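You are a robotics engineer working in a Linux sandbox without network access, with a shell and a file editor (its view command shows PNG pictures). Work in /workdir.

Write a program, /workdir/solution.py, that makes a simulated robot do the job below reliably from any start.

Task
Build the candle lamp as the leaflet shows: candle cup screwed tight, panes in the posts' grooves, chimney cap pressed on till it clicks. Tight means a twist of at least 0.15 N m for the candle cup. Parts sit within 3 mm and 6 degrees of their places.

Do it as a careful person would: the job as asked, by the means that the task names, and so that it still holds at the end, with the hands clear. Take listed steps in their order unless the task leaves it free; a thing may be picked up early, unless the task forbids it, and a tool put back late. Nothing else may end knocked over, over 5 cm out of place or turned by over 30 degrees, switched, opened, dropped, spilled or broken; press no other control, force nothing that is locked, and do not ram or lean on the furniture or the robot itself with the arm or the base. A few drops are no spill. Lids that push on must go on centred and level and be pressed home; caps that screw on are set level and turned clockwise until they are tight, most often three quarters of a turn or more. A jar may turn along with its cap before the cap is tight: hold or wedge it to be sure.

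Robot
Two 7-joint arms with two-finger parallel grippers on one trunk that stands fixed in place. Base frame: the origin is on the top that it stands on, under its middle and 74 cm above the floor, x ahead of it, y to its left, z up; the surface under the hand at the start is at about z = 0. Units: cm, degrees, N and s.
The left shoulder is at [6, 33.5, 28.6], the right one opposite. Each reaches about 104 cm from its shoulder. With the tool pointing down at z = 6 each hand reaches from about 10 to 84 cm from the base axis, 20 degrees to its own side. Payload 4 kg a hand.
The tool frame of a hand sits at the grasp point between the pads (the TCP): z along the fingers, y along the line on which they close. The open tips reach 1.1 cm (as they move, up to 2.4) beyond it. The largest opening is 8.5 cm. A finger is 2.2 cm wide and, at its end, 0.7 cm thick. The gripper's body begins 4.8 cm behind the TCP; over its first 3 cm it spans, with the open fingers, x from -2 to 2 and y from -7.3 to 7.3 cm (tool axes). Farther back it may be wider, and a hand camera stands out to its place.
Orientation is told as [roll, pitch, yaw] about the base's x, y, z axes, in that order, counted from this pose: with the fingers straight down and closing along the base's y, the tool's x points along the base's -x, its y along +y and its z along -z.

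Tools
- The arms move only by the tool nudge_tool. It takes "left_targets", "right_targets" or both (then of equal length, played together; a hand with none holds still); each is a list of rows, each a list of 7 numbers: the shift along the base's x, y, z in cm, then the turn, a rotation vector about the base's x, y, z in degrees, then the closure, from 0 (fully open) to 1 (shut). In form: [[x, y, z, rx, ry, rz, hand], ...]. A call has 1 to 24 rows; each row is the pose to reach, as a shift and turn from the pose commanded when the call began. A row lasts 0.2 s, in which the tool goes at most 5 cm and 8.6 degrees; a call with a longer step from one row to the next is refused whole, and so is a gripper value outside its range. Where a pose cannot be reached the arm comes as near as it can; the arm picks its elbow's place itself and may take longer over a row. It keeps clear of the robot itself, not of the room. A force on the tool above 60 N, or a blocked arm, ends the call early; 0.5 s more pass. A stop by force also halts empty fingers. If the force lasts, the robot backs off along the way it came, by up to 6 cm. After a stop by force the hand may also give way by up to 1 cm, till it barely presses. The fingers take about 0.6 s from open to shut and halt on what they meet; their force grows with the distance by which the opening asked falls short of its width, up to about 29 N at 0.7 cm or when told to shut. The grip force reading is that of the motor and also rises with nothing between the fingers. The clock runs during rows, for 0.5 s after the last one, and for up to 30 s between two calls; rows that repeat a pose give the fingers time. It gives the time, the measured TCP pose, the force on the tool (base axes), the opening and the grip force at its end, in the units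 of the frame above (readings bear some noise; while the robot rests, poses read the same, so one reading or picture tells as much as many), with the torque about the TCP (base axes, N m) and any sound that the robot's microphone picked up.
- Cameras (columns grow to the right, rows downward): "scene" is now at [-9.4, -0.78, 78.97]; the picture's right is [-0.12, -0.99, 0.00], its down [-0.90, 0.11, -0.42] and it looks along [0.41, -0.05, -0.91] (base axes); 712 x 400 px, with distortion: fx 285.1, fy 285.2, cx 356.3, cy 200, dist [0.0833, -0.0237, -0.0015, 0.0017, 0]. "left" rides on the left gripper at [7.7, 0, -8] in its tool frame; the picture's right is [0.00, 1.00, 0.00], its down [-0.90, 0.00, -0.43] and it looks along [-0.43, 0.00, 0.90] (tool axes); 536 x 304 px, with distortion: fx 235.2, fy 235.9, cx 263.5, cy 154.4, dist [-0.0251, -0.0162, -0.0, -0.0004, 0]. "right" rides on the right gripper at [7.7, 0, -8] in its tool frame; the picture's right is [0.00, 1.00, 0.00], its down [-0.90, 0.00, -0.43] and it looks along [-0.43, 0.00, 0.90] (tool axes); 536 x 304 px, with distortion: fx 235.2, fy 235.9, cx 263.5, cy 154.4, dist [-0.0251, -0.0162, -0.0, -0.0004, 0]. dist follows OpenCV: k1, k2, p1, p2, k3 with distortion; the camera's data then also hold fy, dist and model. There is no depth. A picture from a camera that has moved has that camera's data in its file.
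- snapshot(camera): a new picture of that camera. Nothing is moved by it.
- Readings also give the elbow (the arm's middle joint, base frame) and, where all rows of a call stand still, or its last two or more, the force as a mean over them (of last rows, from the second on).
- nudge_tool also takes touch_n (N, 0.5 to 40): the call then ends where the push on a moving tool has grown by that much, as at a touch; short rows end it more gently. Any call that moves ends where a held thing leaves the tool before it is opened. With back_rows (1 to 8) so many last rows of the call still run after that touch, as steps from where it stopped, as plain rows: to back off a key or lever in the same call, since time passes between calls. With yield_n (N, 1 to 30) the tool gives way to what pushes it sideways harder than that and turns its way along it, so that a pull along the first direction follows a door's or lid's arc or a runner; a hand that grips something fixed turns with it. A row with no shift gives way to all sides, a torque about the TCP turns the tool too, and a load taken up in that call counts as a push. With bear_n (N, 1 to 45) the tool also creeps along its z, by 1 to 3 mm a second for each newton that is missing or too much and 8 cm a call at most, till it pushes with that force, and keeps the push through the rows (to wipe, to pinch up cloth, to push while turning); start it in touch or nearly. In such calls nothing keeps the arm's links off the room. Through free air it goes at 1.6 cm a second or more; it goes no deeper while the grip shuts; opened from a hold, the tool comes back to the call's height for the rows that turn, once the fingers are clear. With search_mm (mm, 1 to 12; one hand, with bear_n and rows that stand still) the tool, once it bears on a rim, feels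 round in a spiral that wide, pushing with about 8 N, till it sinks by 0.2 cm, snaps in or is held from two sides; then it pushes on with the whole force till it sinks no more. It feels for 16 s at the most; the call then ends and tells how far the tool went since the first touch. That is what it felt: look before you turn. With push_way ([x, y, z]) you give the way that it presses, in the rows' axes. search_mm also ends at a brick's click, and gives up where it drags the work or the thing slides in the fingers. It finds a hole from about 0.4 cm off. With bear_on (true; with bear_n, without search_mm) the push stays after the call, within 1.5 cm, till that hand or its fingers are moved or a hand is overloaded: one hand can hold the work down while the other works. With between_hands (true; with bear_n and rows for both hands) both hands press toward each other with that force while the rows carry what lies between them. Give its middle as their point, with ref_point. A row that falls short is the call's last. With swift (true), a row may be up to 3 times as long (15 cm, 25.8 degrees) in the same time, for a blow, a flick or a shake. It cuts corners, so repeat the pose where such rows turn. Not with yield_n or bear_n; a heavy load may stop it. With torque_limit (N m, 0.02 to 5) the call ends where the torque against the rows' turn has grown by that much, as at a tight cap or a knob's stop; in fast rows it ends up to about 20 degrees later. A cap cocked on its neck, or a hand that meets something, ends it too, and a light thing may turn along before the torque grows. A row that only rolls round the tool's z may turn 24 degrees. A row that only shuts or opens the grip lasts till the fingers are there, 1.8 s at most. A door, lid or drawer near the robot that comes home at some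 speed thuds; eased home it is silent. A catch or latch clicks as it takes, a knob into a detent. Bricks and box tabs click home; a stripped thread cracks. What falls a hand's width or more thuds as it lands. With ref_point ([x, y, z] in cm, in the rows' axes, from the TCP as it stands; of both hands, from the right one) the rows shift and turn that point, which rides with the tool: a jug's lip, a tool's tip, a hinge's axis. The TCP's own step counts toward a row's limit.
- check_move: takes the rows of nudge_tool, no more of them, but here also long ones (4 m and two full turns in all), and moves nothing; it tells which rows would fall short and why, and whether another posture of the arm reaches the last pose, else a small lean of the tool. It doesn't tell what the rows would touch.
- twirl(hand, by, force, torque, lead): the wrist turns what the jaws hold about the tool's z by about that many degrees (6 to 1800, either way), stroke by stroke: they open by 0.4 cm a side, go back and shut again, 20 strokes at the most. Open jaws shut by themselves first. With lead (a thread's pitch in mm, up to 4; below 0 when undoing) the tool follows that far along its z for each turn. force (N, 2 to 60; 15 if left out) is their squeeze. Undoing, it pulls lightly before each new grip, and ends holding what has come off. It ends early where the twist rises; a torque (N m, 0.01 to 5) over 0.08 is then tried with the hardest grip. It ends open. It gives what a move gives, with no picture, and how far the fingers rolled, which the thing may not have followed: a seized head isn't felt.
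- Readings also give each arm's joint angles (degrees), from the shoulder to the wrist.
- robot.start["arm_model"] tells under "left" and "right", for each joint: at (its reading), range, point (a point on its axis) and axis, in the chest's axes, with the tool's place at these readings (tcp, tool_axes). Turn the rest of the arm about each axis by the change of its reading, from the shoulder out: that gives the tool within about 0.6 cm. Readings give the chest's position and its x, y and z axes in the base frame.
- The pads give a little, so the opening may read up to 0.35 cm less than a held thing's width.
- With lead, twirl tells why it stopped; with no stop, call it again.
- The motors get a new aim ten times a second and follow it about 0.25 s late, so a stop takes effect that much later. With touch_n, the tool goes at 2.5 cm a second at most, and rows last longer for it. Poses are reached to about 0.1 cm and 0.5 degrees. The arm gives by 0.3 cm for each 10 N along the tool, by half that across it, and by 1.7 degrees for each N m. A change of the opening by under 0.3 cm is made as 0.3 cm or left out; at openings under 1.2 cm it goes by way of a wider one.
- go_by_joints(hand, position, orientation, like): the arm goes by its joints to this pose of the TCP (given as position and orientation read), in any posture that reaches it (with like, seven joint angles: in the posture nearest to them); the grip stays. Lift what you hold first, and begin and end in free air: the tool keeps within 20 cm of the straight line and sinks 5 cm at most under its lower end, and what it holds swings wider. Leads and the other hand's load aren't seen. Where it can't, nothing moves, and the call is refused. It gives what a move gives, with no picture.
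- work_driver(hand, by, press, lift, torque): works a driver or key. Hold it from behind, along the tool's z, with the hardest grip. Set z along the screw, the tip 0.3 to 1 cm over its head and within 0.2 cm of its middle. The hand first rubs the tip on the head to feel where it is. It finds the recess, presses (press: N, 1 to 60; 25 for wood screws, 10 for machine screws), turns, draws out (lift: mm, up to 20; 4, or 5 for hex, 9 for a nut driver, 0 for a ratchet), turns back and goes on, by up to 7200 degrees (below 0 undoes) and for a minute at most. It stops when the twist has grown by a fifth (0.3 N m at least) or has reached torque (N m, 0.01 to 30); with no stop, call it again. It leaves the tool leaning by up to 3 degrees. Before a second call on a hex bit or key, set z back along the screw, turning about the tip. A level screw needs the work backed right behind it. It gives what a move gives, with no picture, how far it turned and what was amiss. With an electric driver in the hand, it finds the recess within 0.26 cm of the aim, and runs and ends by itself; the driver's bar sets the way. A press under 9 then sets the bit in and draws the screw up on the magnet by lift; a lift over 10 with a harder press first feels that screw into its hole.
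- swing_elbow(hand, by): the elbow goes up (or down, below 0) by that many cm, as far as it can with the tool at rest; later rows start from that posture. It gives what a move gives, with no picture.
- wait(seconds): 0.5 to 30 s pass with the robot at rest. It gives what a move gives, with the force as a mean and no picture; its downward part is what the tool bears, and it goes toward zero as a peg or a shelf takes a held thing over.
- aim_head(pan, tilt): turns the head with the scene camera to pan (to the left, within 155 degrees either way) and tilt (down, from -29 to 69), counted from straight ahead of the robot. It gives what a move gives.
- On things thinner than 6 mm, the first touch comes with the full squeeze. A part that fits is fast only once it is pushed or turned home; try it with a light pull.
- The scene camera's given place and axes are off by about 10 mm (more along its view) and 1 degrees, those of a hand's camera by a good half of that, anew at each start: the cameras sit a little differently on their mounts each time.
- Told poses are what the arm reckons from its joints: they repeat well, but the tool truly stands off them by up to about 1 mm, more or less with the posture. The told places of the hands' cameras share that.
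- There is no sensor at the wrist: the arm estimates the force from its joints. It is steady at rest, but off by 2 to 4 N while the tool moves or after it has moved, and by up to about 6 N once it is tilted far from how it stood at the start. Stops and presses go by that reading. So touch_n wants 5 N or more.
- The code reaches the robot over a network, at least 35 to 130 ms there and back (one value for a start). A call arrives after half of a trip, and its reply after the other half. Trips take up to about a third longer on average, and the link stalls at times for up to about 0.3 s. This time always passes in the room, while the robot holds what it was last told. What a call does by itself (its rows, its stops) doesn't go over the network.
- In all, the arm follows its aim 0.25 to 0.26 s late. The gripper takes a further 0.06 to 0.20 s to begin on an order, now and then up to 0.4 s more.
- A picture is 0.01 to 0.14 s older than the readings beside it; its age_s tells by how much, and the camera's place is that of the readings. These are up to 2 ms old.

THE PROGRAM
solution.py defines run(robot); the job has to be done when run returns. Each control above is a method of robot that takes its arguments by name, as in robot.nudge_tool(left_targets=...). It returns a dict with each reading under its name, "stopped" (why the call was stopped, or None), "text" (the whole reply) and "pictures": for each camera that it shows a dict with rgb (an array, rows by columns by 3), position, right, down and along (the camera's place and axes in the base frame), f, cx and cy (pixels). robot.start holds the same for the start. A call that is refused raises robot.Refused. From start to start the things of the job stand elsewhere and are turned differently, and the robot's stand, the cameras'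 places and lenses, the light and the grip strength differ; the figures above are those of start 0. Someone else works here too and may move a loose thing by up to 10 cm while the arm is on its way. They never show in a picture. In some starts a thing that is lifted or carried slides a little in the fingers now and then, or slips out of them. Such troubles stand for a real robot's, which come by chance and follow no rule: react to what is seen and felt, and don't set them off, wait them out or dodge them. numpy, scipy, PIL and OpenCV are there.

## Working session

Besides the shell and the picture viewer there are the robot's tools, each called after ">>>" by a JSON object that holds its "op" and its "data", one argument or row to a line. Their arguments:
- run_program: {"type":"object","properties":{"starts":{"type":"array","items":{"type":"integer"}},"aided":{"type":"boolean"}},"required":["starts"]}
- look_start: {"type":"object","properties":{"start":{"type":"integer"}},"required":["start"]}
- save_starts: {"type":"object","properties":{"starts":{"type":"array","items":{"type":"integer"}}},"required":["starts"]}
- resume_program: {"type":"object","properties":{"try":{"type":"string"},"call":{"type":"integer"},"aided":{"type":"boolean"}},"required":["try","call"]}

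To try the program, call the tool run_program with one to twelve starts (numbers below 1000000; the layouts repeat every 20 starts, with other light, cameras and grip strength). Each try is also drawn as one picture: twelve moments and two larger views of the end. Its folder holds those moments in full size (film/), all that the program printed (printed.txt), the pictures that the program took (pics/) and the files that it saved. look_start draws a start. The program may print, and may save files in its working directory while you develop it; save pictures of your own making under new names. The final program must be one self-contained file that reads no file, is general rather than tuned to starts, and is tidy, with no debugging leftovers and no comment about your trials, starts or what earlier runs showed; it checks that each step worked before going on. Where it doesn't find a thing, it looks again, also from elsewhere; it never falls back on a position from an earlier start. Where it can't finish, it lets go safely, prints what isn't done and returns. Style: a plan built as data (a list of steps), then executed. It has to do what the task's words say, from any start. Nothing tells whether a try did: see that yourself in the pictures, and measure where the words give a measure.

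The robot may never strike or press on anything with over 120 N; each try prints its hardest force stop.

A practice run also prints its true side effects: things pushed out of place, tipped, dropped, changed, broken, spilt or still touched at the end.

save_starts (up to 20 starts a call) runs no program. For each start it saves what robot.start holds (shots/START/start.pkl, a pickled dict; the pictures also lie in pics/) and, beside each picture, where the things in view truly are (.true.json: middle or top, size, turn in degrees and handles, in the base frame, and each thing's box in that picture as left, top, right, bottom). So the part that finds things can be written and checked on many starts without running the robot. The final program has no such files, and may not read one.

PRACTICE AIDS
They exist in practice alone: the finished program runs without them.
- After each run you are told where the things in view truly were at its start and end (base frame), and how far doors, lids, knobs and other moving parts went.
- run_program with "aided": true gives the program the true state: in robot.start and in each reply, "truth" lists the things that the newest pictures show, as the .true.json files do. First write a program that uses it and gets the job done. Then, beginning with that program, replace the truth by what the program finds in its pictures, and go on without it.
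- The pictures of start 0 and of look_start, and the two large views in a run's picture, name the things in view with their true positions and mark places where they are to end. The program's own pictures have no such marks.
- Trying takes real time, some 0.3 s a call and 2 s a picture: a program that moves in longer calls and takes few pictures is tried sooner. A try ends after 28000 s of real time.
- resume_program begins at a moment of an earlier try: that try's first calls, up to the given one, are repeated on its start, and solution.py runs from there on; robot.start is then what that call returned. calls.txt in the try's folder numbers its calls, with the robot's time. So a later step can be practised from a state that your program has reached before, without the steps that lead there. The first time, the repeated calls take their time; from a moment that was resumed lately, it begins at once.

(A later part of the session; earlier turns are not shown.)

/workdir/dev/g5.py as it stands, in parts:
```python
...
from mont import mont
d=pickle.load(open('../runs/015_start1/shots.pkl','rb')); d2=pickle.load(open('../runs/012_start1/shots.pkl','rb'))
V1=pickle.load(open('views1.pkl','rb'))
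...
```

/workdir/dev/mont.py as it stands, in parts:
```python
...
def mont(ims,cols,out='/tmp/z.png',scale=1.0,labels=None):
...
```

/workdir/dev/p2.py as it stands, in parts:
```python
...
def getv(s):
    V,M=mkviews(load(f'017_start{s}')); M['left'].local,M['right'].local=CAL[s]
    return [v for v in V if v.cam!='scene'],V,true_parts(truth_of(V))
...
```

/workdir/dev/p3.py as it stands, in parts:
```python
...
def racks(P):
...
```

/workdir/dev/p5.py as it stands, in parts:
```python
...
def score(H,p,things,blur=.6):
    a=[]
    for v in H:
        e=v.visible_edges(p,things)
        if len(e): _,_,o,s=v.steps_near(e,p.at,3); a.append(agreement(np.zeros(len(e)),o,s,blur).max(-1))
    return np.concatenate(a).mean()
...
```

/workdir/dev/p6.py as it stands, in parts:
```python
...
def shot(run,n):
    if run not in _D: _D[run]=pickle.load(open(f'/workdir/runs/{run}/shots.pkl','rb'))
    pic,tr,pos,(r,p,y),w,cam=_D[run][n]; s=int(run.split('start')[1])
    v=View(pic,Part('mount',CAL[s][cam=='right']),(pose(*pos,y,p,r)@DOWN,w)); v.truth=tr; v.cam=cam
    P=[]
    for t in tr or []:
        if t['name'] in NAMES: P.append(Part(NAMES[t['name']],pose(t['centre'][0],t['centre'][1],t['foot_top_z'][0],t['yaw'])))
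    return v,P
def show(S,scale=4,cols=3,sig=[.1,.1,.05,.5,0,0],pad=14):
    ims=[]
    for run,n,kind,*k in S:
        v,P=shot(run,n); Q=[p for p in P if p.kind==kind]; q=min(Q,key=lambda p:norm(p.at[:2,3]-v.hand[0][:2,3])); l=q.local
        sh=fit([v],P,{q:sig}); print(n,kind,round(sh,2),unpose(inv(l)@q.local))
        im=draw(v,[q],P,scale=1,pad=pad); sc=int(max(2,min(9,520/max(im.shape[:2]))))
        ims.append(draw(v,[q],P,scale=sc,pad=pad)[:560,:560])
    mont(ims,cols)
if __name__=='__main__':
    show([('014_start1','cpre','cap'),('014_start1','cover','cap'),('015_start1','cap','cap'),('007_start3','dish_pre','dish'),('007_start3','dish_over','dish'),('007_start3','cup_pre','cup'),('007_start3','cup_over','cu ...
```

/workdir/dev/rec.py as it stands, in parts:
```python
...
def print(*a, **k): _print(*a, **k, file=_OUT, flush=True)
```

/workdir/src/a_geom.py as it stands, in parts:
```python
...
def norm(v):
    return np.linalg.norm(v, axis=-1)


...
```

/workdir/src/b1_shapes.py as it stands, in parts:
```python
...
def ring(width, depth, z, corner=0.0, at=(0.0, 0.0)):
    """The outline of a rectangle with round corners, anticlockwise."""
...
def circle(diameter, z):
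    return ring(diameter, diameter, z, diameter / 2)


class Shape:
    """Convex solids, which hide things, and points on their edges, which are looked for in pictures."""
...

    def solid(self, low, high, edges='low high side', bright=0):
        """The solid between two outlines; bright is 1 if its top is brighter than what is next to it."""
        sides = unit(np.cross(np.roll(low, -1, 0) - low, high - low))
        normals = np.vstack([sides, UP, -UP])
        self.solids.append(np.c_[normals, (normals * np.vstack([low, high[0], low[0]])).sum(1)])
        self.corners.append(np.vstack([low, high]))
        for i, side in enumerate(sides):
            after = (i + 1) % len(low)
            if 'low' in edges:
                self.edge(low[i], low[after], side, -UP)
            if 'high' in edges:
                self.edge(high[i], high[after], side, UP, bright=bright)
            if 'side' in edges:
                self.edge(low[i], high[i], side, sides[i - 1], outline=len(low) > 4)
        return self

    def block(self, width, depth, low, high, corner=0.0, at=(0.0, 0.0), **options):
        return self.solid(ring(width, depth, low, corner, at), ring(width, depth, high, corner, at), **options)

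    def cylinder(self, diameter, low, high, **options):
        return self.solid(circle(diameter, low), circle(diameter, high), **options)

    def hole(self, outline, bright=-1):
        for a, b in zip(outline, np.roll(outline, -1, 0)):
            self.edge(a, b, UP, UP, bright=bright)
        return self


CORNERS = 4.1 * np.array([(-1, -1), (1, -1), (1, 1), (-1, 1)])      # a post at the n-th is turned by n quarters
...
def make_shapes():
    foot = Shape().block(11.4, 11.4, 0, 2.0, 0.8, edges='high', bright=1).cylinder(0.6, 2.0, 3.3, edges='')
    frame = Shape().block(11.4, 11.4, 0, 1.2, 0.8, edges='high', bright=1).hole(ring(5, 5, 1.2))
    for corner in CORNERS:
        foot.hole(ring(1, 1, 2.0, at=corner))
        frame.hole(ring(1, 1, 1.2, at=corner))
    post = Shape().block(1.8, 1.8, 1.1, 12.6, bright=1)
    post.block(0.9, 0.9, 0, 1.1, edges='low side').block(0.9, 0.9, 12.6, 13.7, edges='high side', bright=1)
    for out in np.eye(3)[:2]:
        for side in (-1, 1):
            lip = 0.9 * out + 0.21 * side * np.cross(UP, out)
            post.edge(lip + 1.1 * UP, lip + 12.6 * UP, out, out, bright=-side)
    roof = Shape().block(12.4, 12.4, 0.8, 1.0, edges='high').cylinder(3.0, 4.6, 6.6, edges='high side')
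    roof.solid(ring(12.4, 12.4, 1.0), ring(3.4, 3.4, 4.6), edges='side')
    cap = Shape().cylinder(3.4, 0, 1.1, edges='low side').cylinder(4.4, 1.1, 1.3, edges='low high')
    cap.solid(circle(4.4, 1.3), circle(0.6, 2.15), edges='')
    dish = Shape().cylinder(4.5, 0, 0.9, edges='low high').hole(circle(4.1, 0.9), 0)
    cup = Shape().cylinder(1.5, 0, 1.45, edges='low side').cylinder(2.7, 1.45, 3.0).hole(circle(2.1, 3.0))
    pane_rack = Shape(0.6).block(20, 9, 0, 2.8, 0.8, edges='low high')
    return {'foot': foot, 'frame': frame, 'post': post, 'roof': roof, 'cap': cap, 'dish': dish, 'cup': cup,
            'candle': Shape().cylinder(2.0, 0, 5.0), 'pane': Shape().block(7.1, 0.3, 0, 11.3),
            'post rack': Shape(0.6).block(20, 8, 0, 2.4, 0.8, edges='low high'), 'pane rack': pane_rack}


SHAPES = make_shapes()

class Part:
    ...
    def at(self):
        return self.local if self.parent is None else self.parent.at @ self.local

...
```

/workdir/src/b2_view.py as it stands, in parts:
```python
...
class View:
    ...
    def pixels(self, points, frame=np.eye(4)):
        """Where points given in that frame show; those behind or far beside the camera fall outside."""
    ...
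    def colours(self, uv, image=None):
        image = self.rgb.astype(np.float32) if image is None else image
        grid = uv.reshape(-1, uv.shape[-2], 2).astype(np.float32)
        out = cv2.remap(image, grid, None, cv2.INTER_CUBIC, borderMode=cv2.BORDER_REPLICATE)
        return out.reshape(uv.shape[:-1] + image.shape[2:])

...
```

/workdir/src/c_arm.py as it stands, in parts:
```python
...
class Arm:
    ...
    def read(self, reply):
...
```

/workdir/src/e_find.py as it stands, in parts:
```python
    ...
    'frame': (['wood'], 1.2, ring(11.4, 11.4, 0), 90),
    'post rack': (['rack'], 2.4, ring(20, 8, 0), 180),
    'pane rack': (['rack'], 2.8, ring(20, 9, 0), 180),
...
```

View /tmp/z.png

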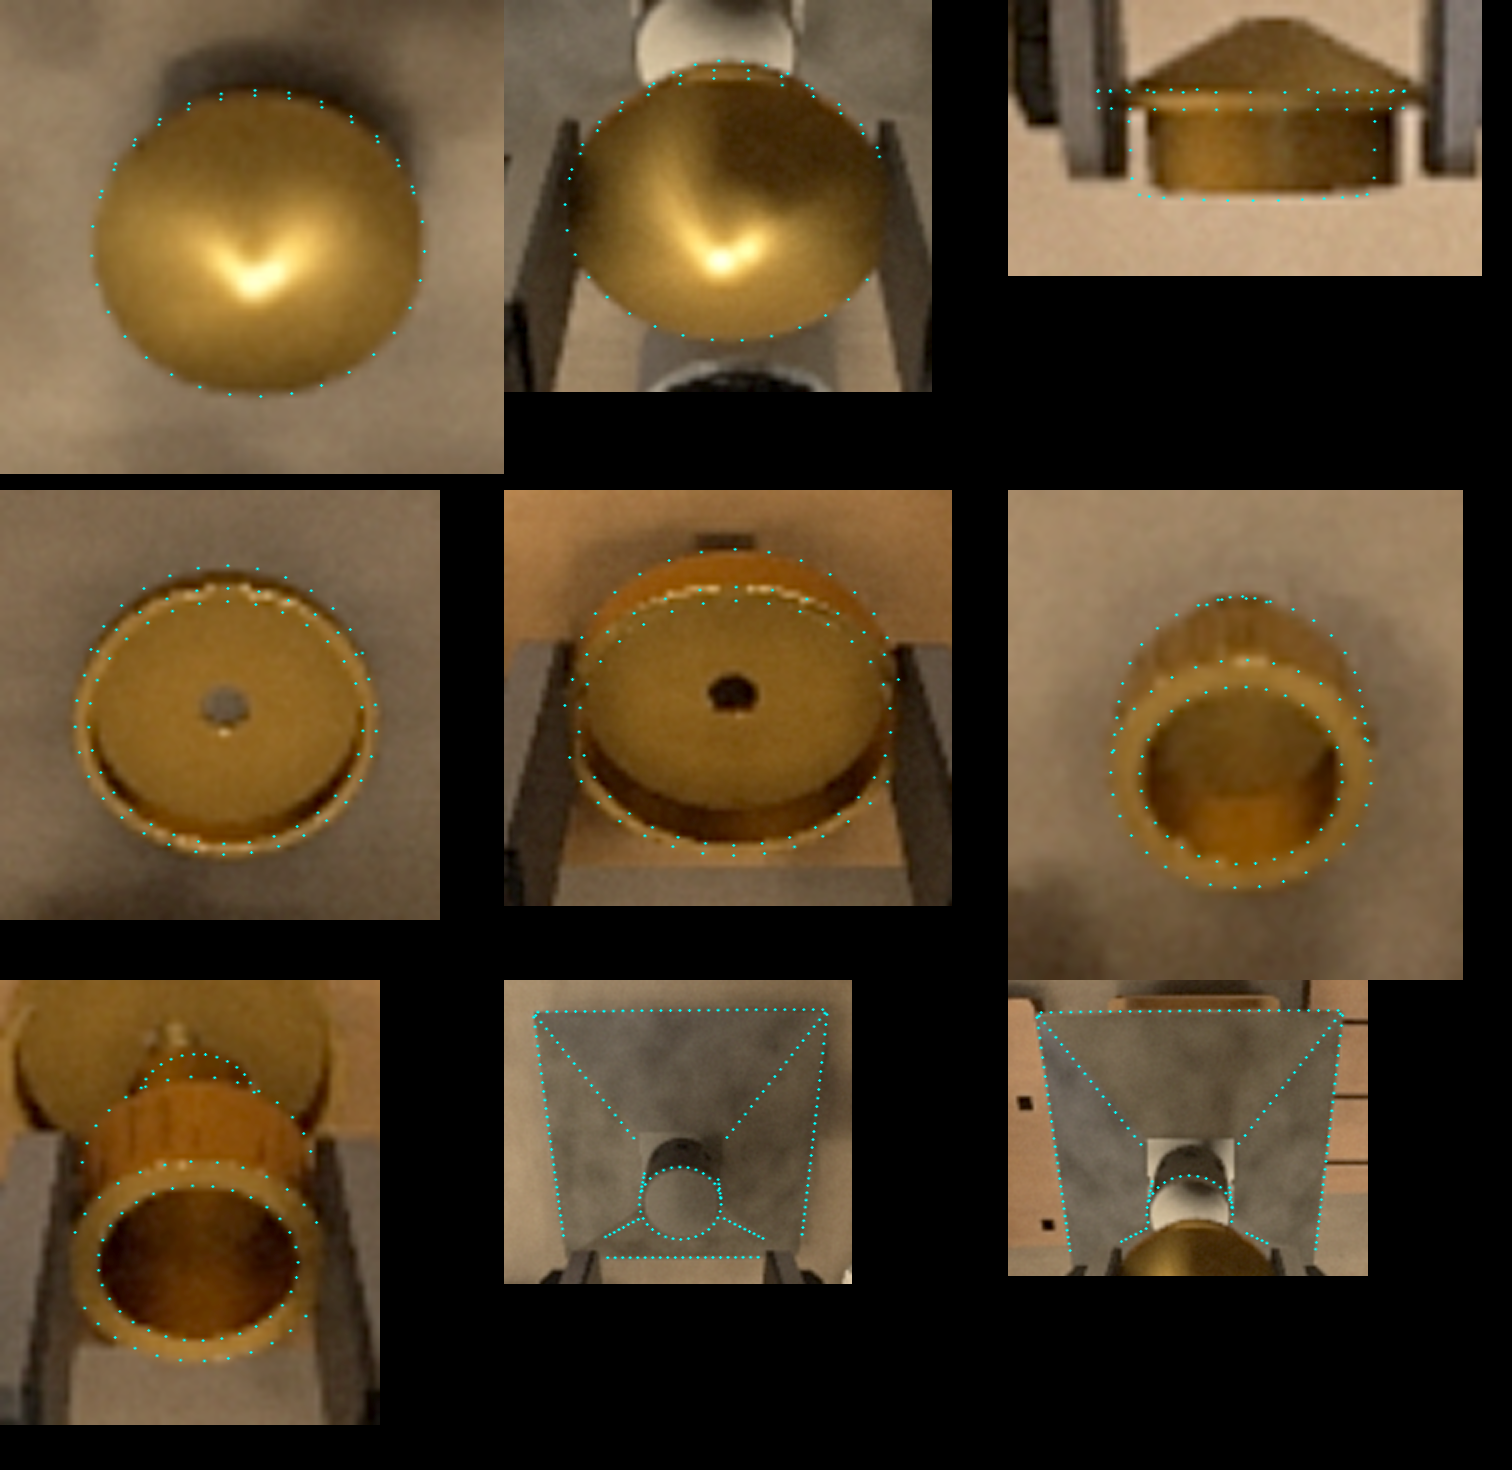

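```bash
cd /workdir/dev; cat > p7.py <<'E'
from p6 import *
v,P=shot('012_start1','n3over'); v2,_=shot('014_start1','cover')
def grid(v,o,z,w,h,res=.04):
    X,Y=np.meshgrid(np.arange(o[0]+w/2,o[0]-w/2,-res),np.arange(o[1]+h/2,o[1]-h/2,-res),indexing='ij')
    im=v.colours(v.pixels(np.stack([X,Y,0*X+z],-1))).clip(0,255).astype(np.uint8)
    for a in range(-100,100,2):
        r=int((o[0]+w/2-a)/res); c=int((o[1]+h/2-a)/res)
        cv2.line(im,(0,r),(im.shape[1],r),(0,110,110),1); cv2.putText(im,str(a),(1,r-1),0,.4,(0,0,255),1)
        cv2.line(im,(c,0),(c,im.shape[0]),(0,110,110),1); cv2.putText(im,str(a),(c+1,10),0,.4,(0,0,255),1)
    return im
mont([grid(v,(25.6,14.7),2.4,24,12),grid(v,(31.4,-11.3),2.8,24,12),grid(shot('014_start1','fover')[0],(25.6,14.7),2.4,24,12),grid(shot('012_start1','n2over')[0],(25.6,14.7),2.4,24,12)],4)
E
python3 p7.py
```

```text
(no output)
```

View /tmp/z.png

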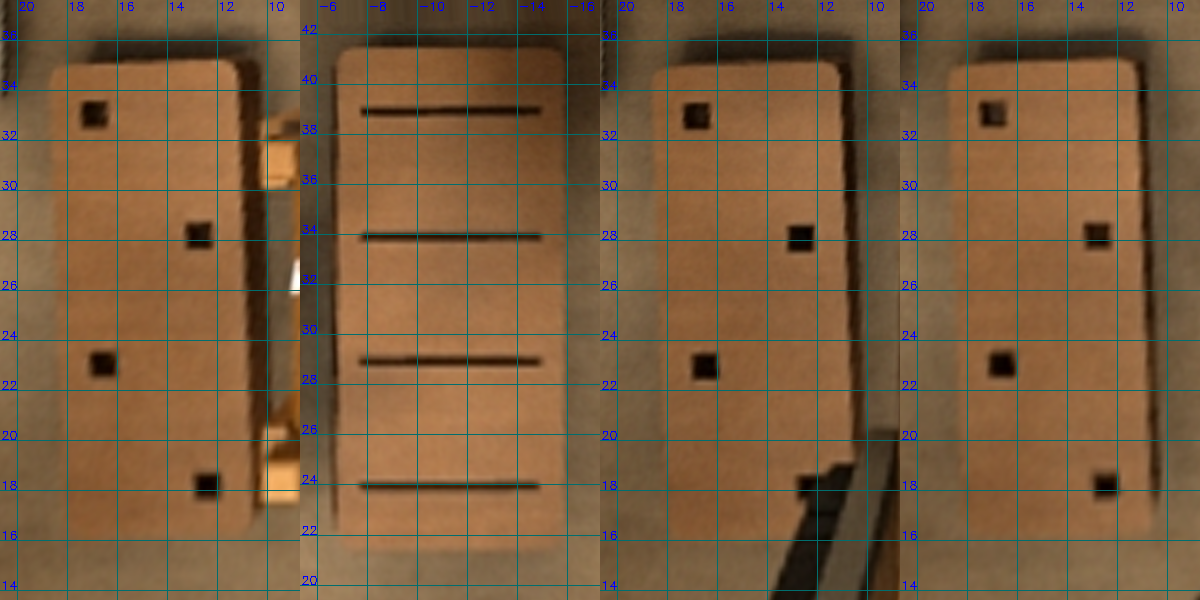

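```bash
cd /workdir; python3 - <<'E'
s=open('src/b1_shapes.py').read()
s=s.replace("""    def solid(self, low, high, edges='low high side', bright=0):""","""    def solid(self, low, high, edges='low high side', bright=0, hollow=False):""")
s=s.replace("""        self.solids.append(np.c_[normals, (normals * np.vstack([low, high[0], low[0]])).sum(1)])
""","""        if not hollow:
            self.solids.append(np.c_[normals, (normals * np.vstack([low, high[0], low[0]])).sum(1)])
""")
s=s.replace("Shape(0.6).block(20, 8, 0, 2.4","Shape(0.6).block(19, 7.5, 0, 2.4")
open('src/b1_shapes.py','w').write(s)
s=open('src/e_find.py').read().replace("ring(20, 8, 0)","ring(19, 7.5, 0)"); open('src/e_find.py','w').write(s)
E
cd dev; cat > p8.py <<'E'
from p6 import *
from p5 import score
def dims2(kind,make,x0,starts,shots,steps,rounds=3,sig=[.1,.1,0,1,0,0]):
    D=[]
    for s in starts:
        H,V,P=getv(s); P+=racks(P); D.append((H,P,[p for p in P if p.kind==kind][0],sig))
    for run,n,z in shots:
        v,P=shot(run,n); D.append(([v],P,min([p for p in P if p.kind==kind],key=lambda p:norm(p.at[:2,3]-v.hand[0][:2,3])),[.1,.1,z,1,0,0]))
    x=np.array(x0,float)
    for r in range(rounds):
        for H,P,q,sg in D: q.shape=make(*x); fit(H,P,{q:sg})
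        for k in range(len(x)):
            if not steps[k]: continue
            c=[]; ds=np.arange(-3,4)*steps[k]/(1+r)
            for d in ds:
                y=x.copy(); y[k]+=d; sh=make(*y)
                for H,P,q,_ in D: q.shape=sh
                c.append(np.mean([score(H,q,P) for H,P,q,_ in D]))
            x[k]+=ds[np.argmax(c)]
        print(kind,x,round(max(c),3))
if __name__=='__main__':
    def roof(w,z,w2,z2,d,zt): return Shape().block(w,w,z-.2,z,edges='high').cylinder(d,z2,zt,edges='high side').solid(ring(w,w,z),ring(w2,w2,z2),edges='side high')
    dims2('roof',roof,[12.4,1.1,3.2,4.6,3.0,6.6],(3,),[('013_start1','rpre',0),('014_start1','cover',0),('014_start1','rdone',0),('014_start1','rover',.1)],[.05,.08,.1,.15,.04,.05])
    def dish(d0,d,z,di,dh,zh): return Shape(.3).solid(circle(d0,0),circle(d,z),edges='low high',hollow=True).hole(circle(di,z),0).hole(circle(dh,zh),0)
    dims2('dish',dish,[4.4,4.4,.9,4.1,.75,.2],(3,1),[('007_start3','dish_pre',0),('007_start3','dish_over',.1),('007_start3','dish_on',.03),('011_start1','p1over',0)],[.04,.04,.04,.04,.04,.06])
    def cap(d,z1,z2): return Shape(.3).cylinder(3.4,0,z1,edges='low side').cylinder(d,z1,z2,edges='low high').solid(circle(d,z2),circle(.6,2.15),edges='')
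    dims2('cap',cap,[4.4,1.1,1.3],(3,1),[('014_start1','cpre',0),('014_start1','cover',.1),('014_start1','cgrip',0),('011_start1','p3over',0)],[.03,.05,.04])
    def cup(d,z1,z2,di,ds): return Shape(.3).cylinder(ds,0,z1,edges='low side').cylinder(d,z1,z2).hole(circle(di,z2))
    dims2('cup',cup,[2.7,1.45,3,2.1,1.5],(3,1),[('007_start3','cup_pre',0),('007_start3','cup_over',.1),('007_start3','cupa',0),('007_start3','cupb',0)],[.03,.06,.04,.03,.06])
    dims2('candle',lambda d,z:Shape(.3).cylinder(d,0,z),[2,5],(3,1,4),[('011_start1','p1over',0),('011_start1','p3over',0)],[.03,.05])
    def foot(w,z,c,h,r):
        s=Shape().block(w,w,0,z,r,edges='high',bright=1)
        for k in CORNERS/4.1*c: s.hole(ring(h,h,z,at=k))
        return s
    dims2('foot',foot,[11.4,2,4.1,1,.8],(3,),[('007_start3','dish_pre',0),('007_start3','dish_over',0),('011_start1','p0over',0),('011_start1','p0pre',0)],[.03,.03,.02,.03,.1])
E
python3 p8.py
```

```text
roof [12.45  1.1   2.9   4.15  2.96  6.6 ] 0.495
roof [12.43  1.14  2.75  3.92  2.96  6.6 ] 0.536
roof [12.43  1.14  2.68  3.92  2.96  6.58] 0.54
dish [4.36 4.52 0.9  4.14 0.71 0.2 ] 0.684
dish [4.34 4.5  0.9  4.14 0.71 0.2 ] 0.701
dish [4.34 4.5  0.9  4.14 0.71 0.22] 0.702
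cap [4.37 1.15 1.3 ] 0.717
cap [4.38 1.2  1.3 ] 0.728
cap [4.38 1.2  1.3 ] 0.728
cup [2.7  1.51 3.   2.07 1.62] 0.772
cup [2.72 1.6  3.   2.07 1.59] 0.783
cup [2.72 1.62 3.   2.07 1.57] 0.785
candle [1.97 4.95] 0.651
candle [1.97 4.92] 0.66
candle [1.97 4.91] 0.665
foot [11.43  2.03  4.1   1.    0.6 ] 0.89
foot [11.43  2.03  4.1   1.    0.5 ] 0.909
foot [11.43  2.02  4.11  1.01  0.5 ] 0.914
```

```bash
cd /workdir; python3 - <<'E'
s=open('src/b1_shapes.py').read()
a=s.index("    roof = Shape()"); b=s.index("SHAPES = make")
s=s[:a]+'''    roof = Shape().block(12.4, 12.4, 0.8, 1.12, edges='high').cylinder(2.98, 4.0, 6.6, edges='high side')
    roof.solid(ring(12.4, 12.4, 1.12), ring(3.0, 3.0, 4.0), edges='side high')
    cap = Shape().cylinder(3.4, 0, 1.2, edges='low side').cylinder(4.38, 1.2, 1.3, edges='high')
    cap.solid(circle(4.38, 1.3), circle(0.6, 2.15), edges='side')
    dish = Shape().solid(circle(4.35, 0), circle(4.5, 0.9), edges='low high', hollow=True)
    dish.cylinder(4.3, 0, 0.2, edges='').hole(circle(4.14, 0.9), 0).hole(circle(0.72, 0.2)[::2], 0)
    cup = Shape().cylinder(1.6, 0, 1.6, edges='low side').cylinder(2.7, 1.6, 3.0).hole(circle(2.07, 3.0))
    return {'foot': foot, 'frame': frame, 'post': post, 'roof': roof, 'cap': cap, 'dish': dish, 'cup': cup,
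            'candle': Shape().cylinder(2.0, 0, 4.95), 'pane': Shape().block(7.1, 0.3, 0, 11.3),
            'post rack': Shape(0.6).block(19, 7.5, 0, 2.4, 0.5, edges='low high'),
            'pane rack': Shape(0.6).block(20, 9, 0, 2.8, 0.5, edges='low high')}


'''+s[b:]
s=s.replace("0, 2.0, 0.8, edges","0, 2.0, 0.5, edges").replace("0, 1.2, 0.8, edges","0, 1.2, 0.5, edges")
open('src/b1_shapes.py','w').write(s)
E
cd dev; python3 - <<'E'
from p6 import *
show([('013_start1','rpre','roof'),('014_start1','cover','roof'),('014_start1','rover','roof'),('011_start1','p1over','post'),('011_start1','p3over','post'),('011_start1','p1pre','post'),('012_start1','n1pre','pane'),('012_start1','n1over','pane'),('014_start1','fover','frame')],sig=[.1,.1,.05,1,.5,.5])
E
```

```text
rpre roof 0.43 [ 0.18  0.08  0.03  0.55 -0.68  0.18]
cover roof 0.57 [ 0.03  0.01  0.04  0.48  0.4  -0.07]
rover roof 0.59 [-0.05  0.1   0.07  0.4   0.24  0.19]
p1over post 0.74 [ 0.14  0.02 -0.07 -1.3  -0.15 -0.26]
p3over post 0.77 [-0.09 -0.    0.01 -1.49 -0.28 -0.02]
p1pre post 0.78 [ 0.14  0.03 -0.02 -0.33  0.57 -0.13]
n1pre pane 0.65 [-0.22  0.06 -0.01 -2.45 -0.26  0.18]
n1over pane 0.66 [-0.13  0.1  -0.03 -0.74  0.25  0.25]
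fover frame 0.58 [-0.05  0.16  0.13  0.39 -0.3  -0.45]
```

View /tmp/z.png

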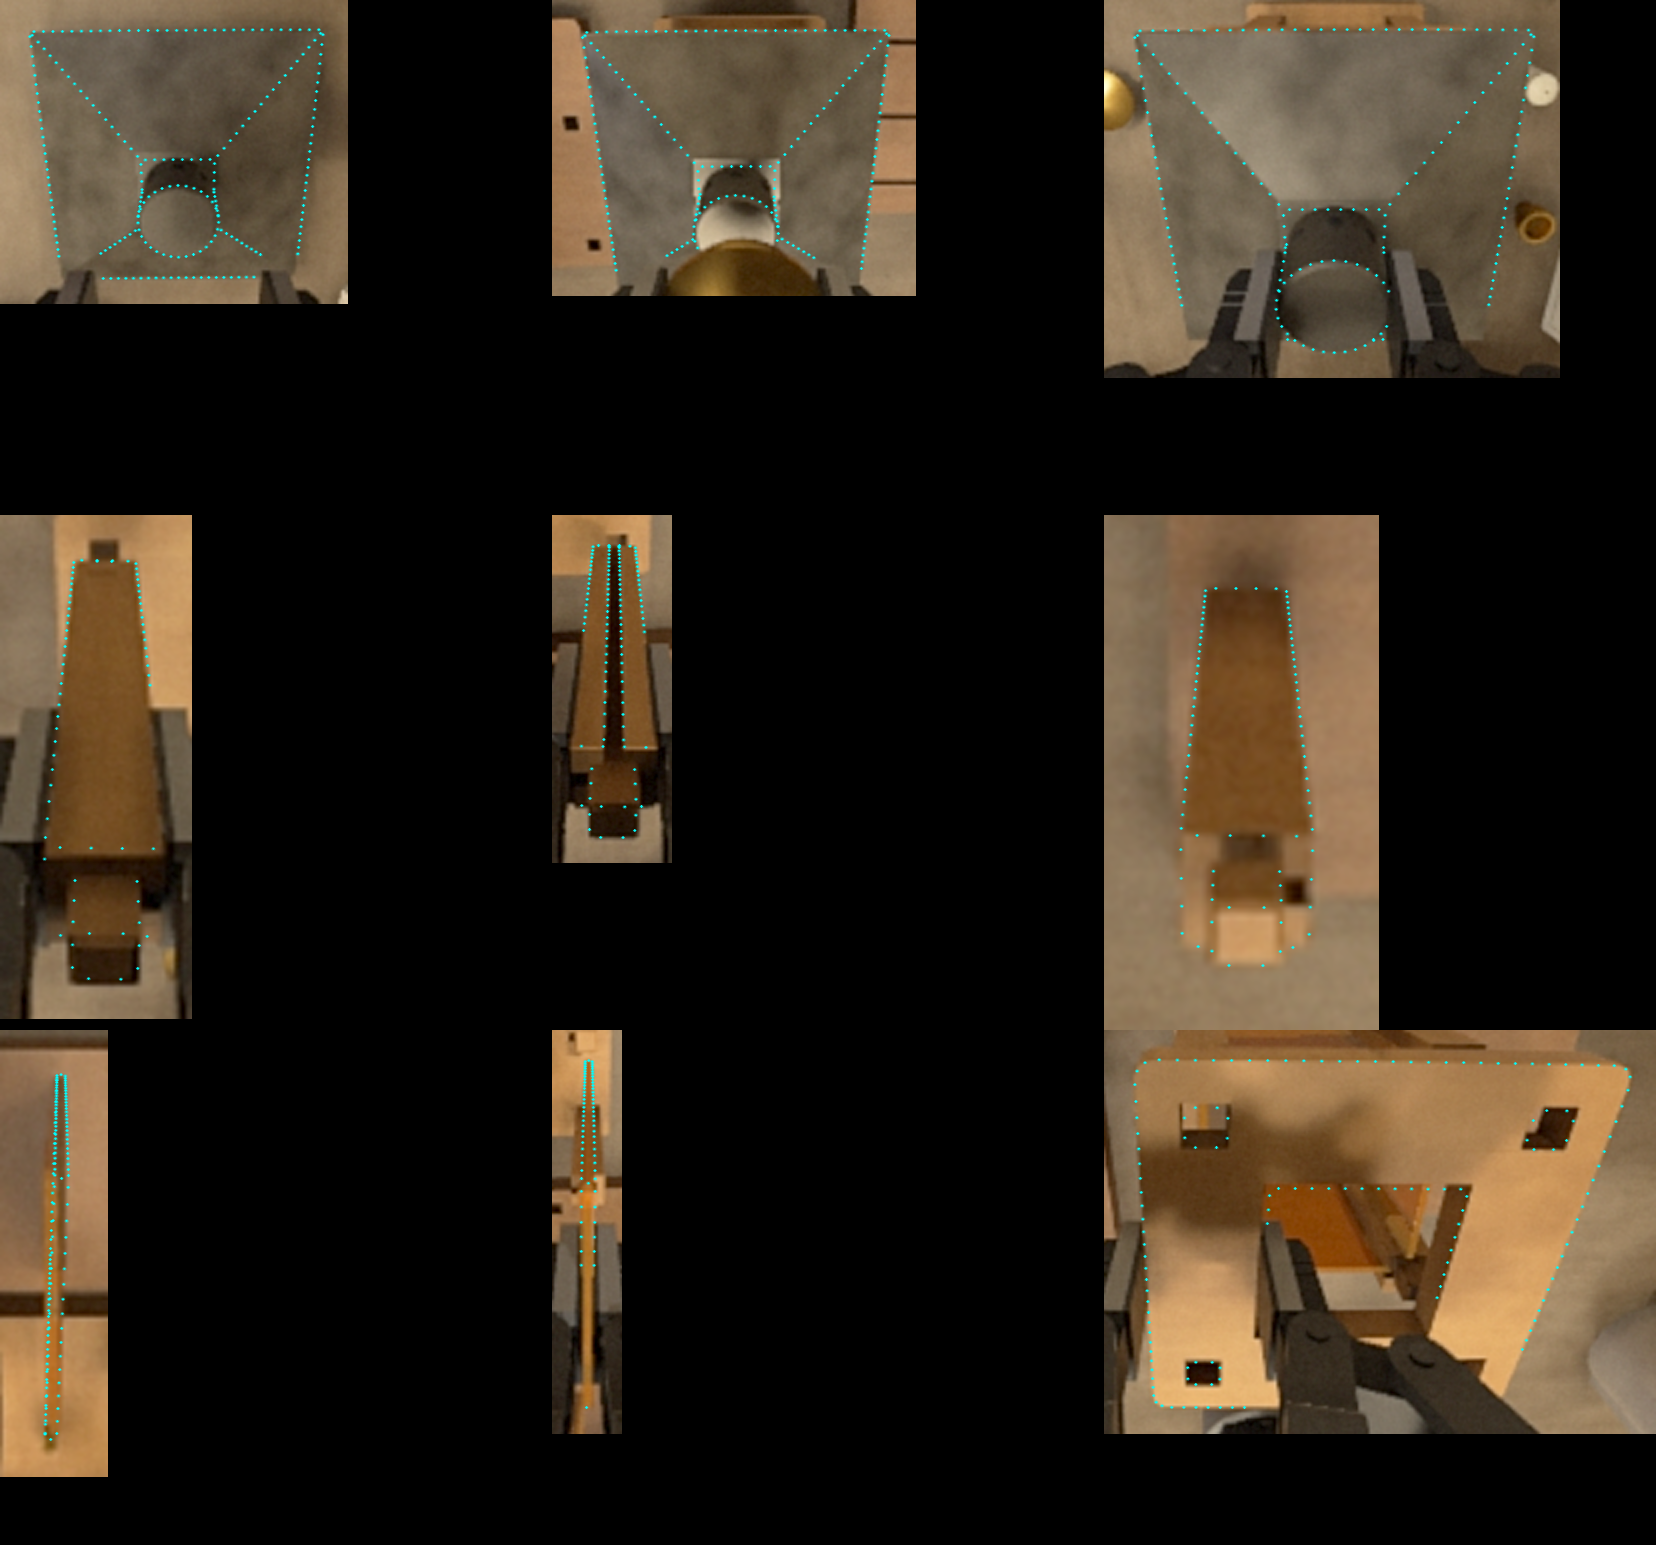

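```bash
cd /workdir; cat runs/009_start3/solution.py | sed -n '/^def run/,$p' | head -50; cat runs/009_start3/printed.txt | cut -c1-220 | head -60
```

```text
def run(robot):
    A=Arm(robot,'right'); A.st(); ptr(A,'cup','foot','dish')
    P=np.array([29.3,-8.1,6.0])
    lim=.3
    for k in range(9):
        A.go(P,Rz(45)@R0,g=G(3.5),ast=8.5)
        A.rel(g=1.); A.st('grip')
        rep=A.rel((0,0,0),(0,0,-90),n=12,torque_limit=lim,bear_n=15); A.st('turn'); extra(rep); ptr(A,'cup','foot')
        if rep['stopped']: lim+=.15
        A.rel((0,0,.4),g=G(3.5))
    A.rel(g=G(3.6)); A.rel((0,0,6),n=2); A.shot('x')
 t 187.3 [29.18 -8.02  5.27] [0.1, -0.3, -40.1] w 3.68 F [-0.7  1.3  0.8] T [-0.17 -0.11  0.14] gf 0.1 stop None {}
      lamp foot [29.3, -8.1, 1.7] -91.0 0 [0.0, 3.3] {}
      drip dish [29.2, -8.2, 2.5] 146.0 0 [2.0, 2.9] {}
      candle cup [29.3, -8.1, 3.8] -164.0 0 [2.3, 5.3] {}
grip t 191.1 [29.22 -8.24  5.56] [0.0, 0.0, 44.8] w 2.69 F [-0.8  2.6  2.6] T [-0.23 -0.02  0.12] gf 22.6 stop None {}
turn t 194.1 [29.28 -8.1   5.28] [0.1, 0.0, -44.9] w 2.62 F [-1.9  3.  17.1] T [-0.42 -0.17  0.16] gf 22.5 stop None {}
    >> ['stops so far: 1, the hardest at 60 N']
      lamp foot [29.3, -8.2, 1.6] -91.0 0 [0.0, 3.3] {}
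      candle cup [29.3, -8.2, 3.8] 111.0 0 [2.3, 5.3] {}
grip t 199.4 [29.31 -8.07  5.93] [0.0, -0.2, 44.6] w 2.69 F [-1.   0.2  1.9] T [-0.1  -0.28  0.18] gf 22.5 stop None {}
turn t 202.4 [29.34 -8.13  5.88] [0.0, -0.1, -45.0] w 2.69 F [-0.9 -3.  14.4] T [-0.1   0.15  0.12] gf 22.7 stop None {}
    >> ['stops so far: 1, the hardest at 60 N']
      lamp foot [29.3, -8.1, 1.7] -91.0 0 [0.0, 3.3] {}
      candle cup [29.3, -8.1, 3.8] 22.0 0 [2.3, 5.3] {}
grip t 207.6 [29.28 -8.12  5.98] [0.3, 0.2, 45.4] w 2.69 F [-2.1  1.1  1.1] T [-0.11 -0.18  0.19] gf 22.5 stop None {}
turn t 210.6 [29.26 -8.07  5.85] [0.3, 0.3, -44.7] w 2.69 F [-2.5 -0.9 16.8] T [-0.07 -0.24  0.28] gf 22.8 stop None {}
    >> ['stops so far: 1, the hardest at 60 N']
      lamp foot [29.3, -8.1, 1.6] -91.0 0 [0.0, 3.3] {}
      candle cup [29.3, -8.1, 3.7] -67.0 0 [2.2, 5.2] {}
grip t 216.1 [29.28 -8.12  5.95] [0.3, -0.3, 44.8] w 2.69 F [-1.   1.4  0.8] T [ 0.03 -0.1   0.13] gf 22.5 stop None {}
turn t 219.1 [29.3  -8.09  5.86] [0.2, -0.3, -44.8] w 2.62 F [-1.5  0.7 13.8] T [-0.05  0.01  0.17] gf 23.0 stop None {}
    >> ['stops so far: 1, the hardest at 60 N']
      lamp foot [29.3, -8.1, 1.7] -91.0 0 [0.0, 3.3] {}
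      candle cup [29.3, -8.1, 3.7] -155.0 0 [2.2, 5.2] {}
grip t 224.2 [29.31 -8.08  6.  ] [-0.1, 0.2, 45.0] w 2.62 F [-2.1 -0.1  0.3] T [ 0.05 -0.44  0.15] gf 22.6 stop None {}
turn t 227.2 [29.34 -8.09  5.76] [-0.2, 0.1, -44.9] w 2.59 F [-2.2 -1.5 16. ] T [-0.12 -0.07  0.31] gf 22.3 stop None {}
    >> ['stops so far: 1, the hardest at 60 N']
      lamp foot [29.3, -8.1, 1.6] -91.0 0 [0.0, 3.3] {}
      candle cup [29.3, -8.1, 3.7] 120.0 0 [2.2, 5.2] {}
grip t 232.0 [29.26 -8.05  6.01] [0.0, -0.4, 45.1] w 2.59 F [1.3 0.3 0.7] T [-0.06  0.13  0.06] gf 23.2 stop None {}
   NEWKEY 'stopped in row 4 (right hand)' 'the torque grew by the amount asked; the commanded pose is now the measured one'
turn t 233.9 [29.25 -8.02  5.96] [-0.2, -0.3, 23.2] w 2.62 F [-1.2  2.2  1.9] T [-0.32 -0.18  0.06] gf 22.9 stop stopped in row 4 (right hand): the torque grew by the amount asked; the commanded pose is now the measured 
    >> ['stops so far: 1, the hardest at 60 N', 'stopped in row 4 (right hand): the torque grew by the amount asked; the commanded pose is now the measured one']
      lamp foot [29.2, -8.0, 1.7] -89.0 0 [0.0, 3.3] {}
      candle cup [29.2, -8.0, 3.7] 100.0 0 [2.2, 5.2] {}
grip t 237.8 [29.37 -8.16  5.97] [0.1, 0.0, 44.8] w 2.69 F [1.2 0.1 2.1] T [-0.31  0.02  0.09] gf 22.7 stop None {}
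   NEWKEY 'stopped in row 10 (right hand)' 'the torque grew by the amount asked; the commanded pose is now the measured one'
turn t 240.7 [29.44 -8.25  5.29] [0.0, -0.8, -15.0] w 2.59 F [-1.8  0.6  2.3] T [-0.04 -0.1   0.24] gf 22.5 stop stopped in row 10 (right hand): the torque grew by the amount asked; the commanded pose is now the measured
    >> ['stops so far: 1, the hardest at 60 N', 'stopped in row 10 (right hand): the torque grew by the amount asked; the commanded pose is now the measured one']
      lamp foot [29.2, -8.2, 1.7] -84.0 0 [0.0, 3.3] {}
      candle cup [29.2, -8.2, 3.7] 90.0 0 [2.2, 5.2] {}
grip t 245.2 [29.34 -8.11  6.  ] [0.2, -0.2, 44.9] w 2.59 F [-0.8  1.   2.9] T [-0.02 -0.1   0.09] gf 22.8 stop None {}
turn t 250.2 [29.44 -8.4   5.26] [0.1, -0.4, -44.2] w 2.59 F [-0.7 -4.7 16. ] T [-0.55 -0.28  0.49] gf 23.3 stop None {}
    >> ['stops so far: 1, the hardest at 60 N']
      lamp foot [29.0, -8.0, 1.6] -88.0 0 [0.0, 3.3] {}
      candle cup [29.0, -8.0, 3.7] 61.0 0 [2.2, 5.2] {}
grip t 255.4 [29.32 -8.09  5.98] [0.2, -0.1, 45.2] w 2.59 F [-0.3  0.8  1.7] T [0.09 0.   0.26] gf 22.6 stop None {}
turn t 258.9 [29.47 -8.25  5.26] [0.2, -0.8, -44.4] w 2.59 F [ 0.2 -3.3 16.6] T [-0.19 -0.11  0.54] gf 22.8 stop None {}
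    >> ['stops so far: 1, the hardest at 60 N']
      lamp foot [29.1, -7.9, 1.6] -95.0 0 [0.0, 3.3] {}
      candle cup [29.1, -7.9, 3.7] 33.0 0 [2.2, 5.2] {}
```

```bash
cd /workdir; cat runs/012_start1/solution.py | sed -n '/^def poke/,/^def run/p' | head -30; grep -n "touch" dev/t6.py | head; sed -n 1,12p runs/012_start1/printed.txt | cut -c1-200; cd dev; cat > p9.py <<'E'
from p8 import *
def roof(w,z,w2,z2,d,zt): return Shape().block(w,w,z-.2,z,edges='high').cylinder(d,z2,zt,edges='high side').solid(ring(w,w,z),ring(w2,w2,z2),edges='side high')
dims2('roof',roof,[12.43,1.12,3.4,3.9,2.98,6.6],(),[('013_start1','rpre',0),('014_start1','cover',0),('014_start1','rdone',0),('014_start1','rover',.1),('014_start1','cdone',0)],[0,0,.05,.08,0,0])
def frame(w,z,win,h):
    s=Shape().block(w,w,0,z,.5,edges='high',bright=1).hole(ring(win,win,z))
    for k in CORNERS: s.hole(ring(h,h,z,at=k))
    return s
dims2('frame',frame,[11.4,1.2,5,1],(3,),[('014_start1','fpre',0),('014_start1','fover',.1),('014_start1','fgrip',0)],[.03,0,.04,.04])
E
python3 p9.py
```

```text
def poke(A,c,ztouch,zin,offs,f=9,tag=''):
    for off in offs:
        p=np.array(c[:2])+off
        A.go([p[0],p[1],ztouch+.3])
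        rep=A.go([p[0],p[1],ztouch-.55],step=.25,touch_n=f)
        tip_=A.p+A.R[:,2]*(A.p[2]-2)
        print(tag,'poke',np.array(off),'tcp',A.p-[c[0],c[1],ztouch],'tip',tip_[:2]-c[:2],'F',A.F,bool(rep['stopped']))
        if A.p[2]<ztouch-.3:
            rep=A.go([p[0],p[1],zin-.3],step=.4,touch_n=12); A.st('in'); return True
        A.go([p[0],p[1],ztouch+.3])
    return False
def ring(r,n=6,ph=0): return [(r*np.cos(a),r*np.sin(a)) for a in ph+np.arange(n)*2*np.pi/n]
SP=[(0,0),(0,0)]+ring(.08,4,.78)+ring(.16,8)
def run(robot):
22:        A.go([F[0]+off[0],F[1],23.5]); A.go([F[0]+off[0],F[1],20],step=.3,touch_n=9); A.st(f'roof {off}'); A.shot('ron'); pn(A,'roof',F); pn(A,'frame',F); A.by([0,0,1])
23:    A.go([F[0],F[1],20],step=.3,touch_n=9)
30:    extra(A.by([0,0,-4],step=.3,touch_n=9)); A.st('cap down'); A.shot('con'); pn(A,'cap',F)
32:        extra(A.by([0,0,-2.5],step=.2,touch_n=f)); A.st('cap press'); A.shot('cpress'); pn(A,'cap',F); pn(A,'roof',F)
   NEWKEY 'left_mean force' [1.18, -1.11, -0.34]
   NEWKEY 'right_mean force' [-1.35, -2.54, 0.71]
      grooved post [33.6, -3.5, 10.5] 90.0 1 [3.6, 17.4]
      lamp foot [29.5, 0.6, 1.7] -90.0 0 [0.0, 3.3]
   NEWKEY 'stopped in row 4 (right hand)' "the force on the tool changed by as much as was asked; the commanded pose now lies on the row's line, as far along as the tool got"
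 poke [0.25 0.  ] tcp [ 0.28  0.01 -0.08] tip [0.3  0.11] F [-0.3 -0.1  2.5] True
 poke [0.2 0. ] tcp [ 0.17  0.04 -0.08] tip [0.19 0.12] F [-1.7  0.5  2.4] True
 poke [0.15 0.  ] tcp [ 0.17 -0.02 -0.07] tip [0.17 0.06] F [-0.9  1.5  1.5] True
 poke [0.1 0. ] tcp [ 0.06 -0.04 -0.59] tip [0.08 0.05] F [-0.7  1.   0.8] False
in t 105.5 [33.65 -3.48 12.2 ] [-0.4, 0.0, 179.9] w 1.79 F [-1.6 -0.1  6.7] T [ 0.08 -0.29  0.03] gf 37.5 stop None {}
      grooved post [33.6, -3.5, 7.8] 90.0 0 [0.9, 14.6]
      lamp foot [29.5, 0.6, 1.7] -90.0 0 [0.0, 3.3]
roof [12.43  1.12  3.4   3.74  2.98  6.6 ] 0.546
roof [12.43  1.12  3.42  3.7   2.98  6.6 ] 0.552
roof [12.43  1.12  3.42  3.7   2.98  6.6 ] 0.554
frame [11.4   1.2   5.12  1.12] 0.744
frame [11.4   1.2   5.18  1.12] 0.789
frame [11.41  1.2   5.22  1.12] 0.803
```

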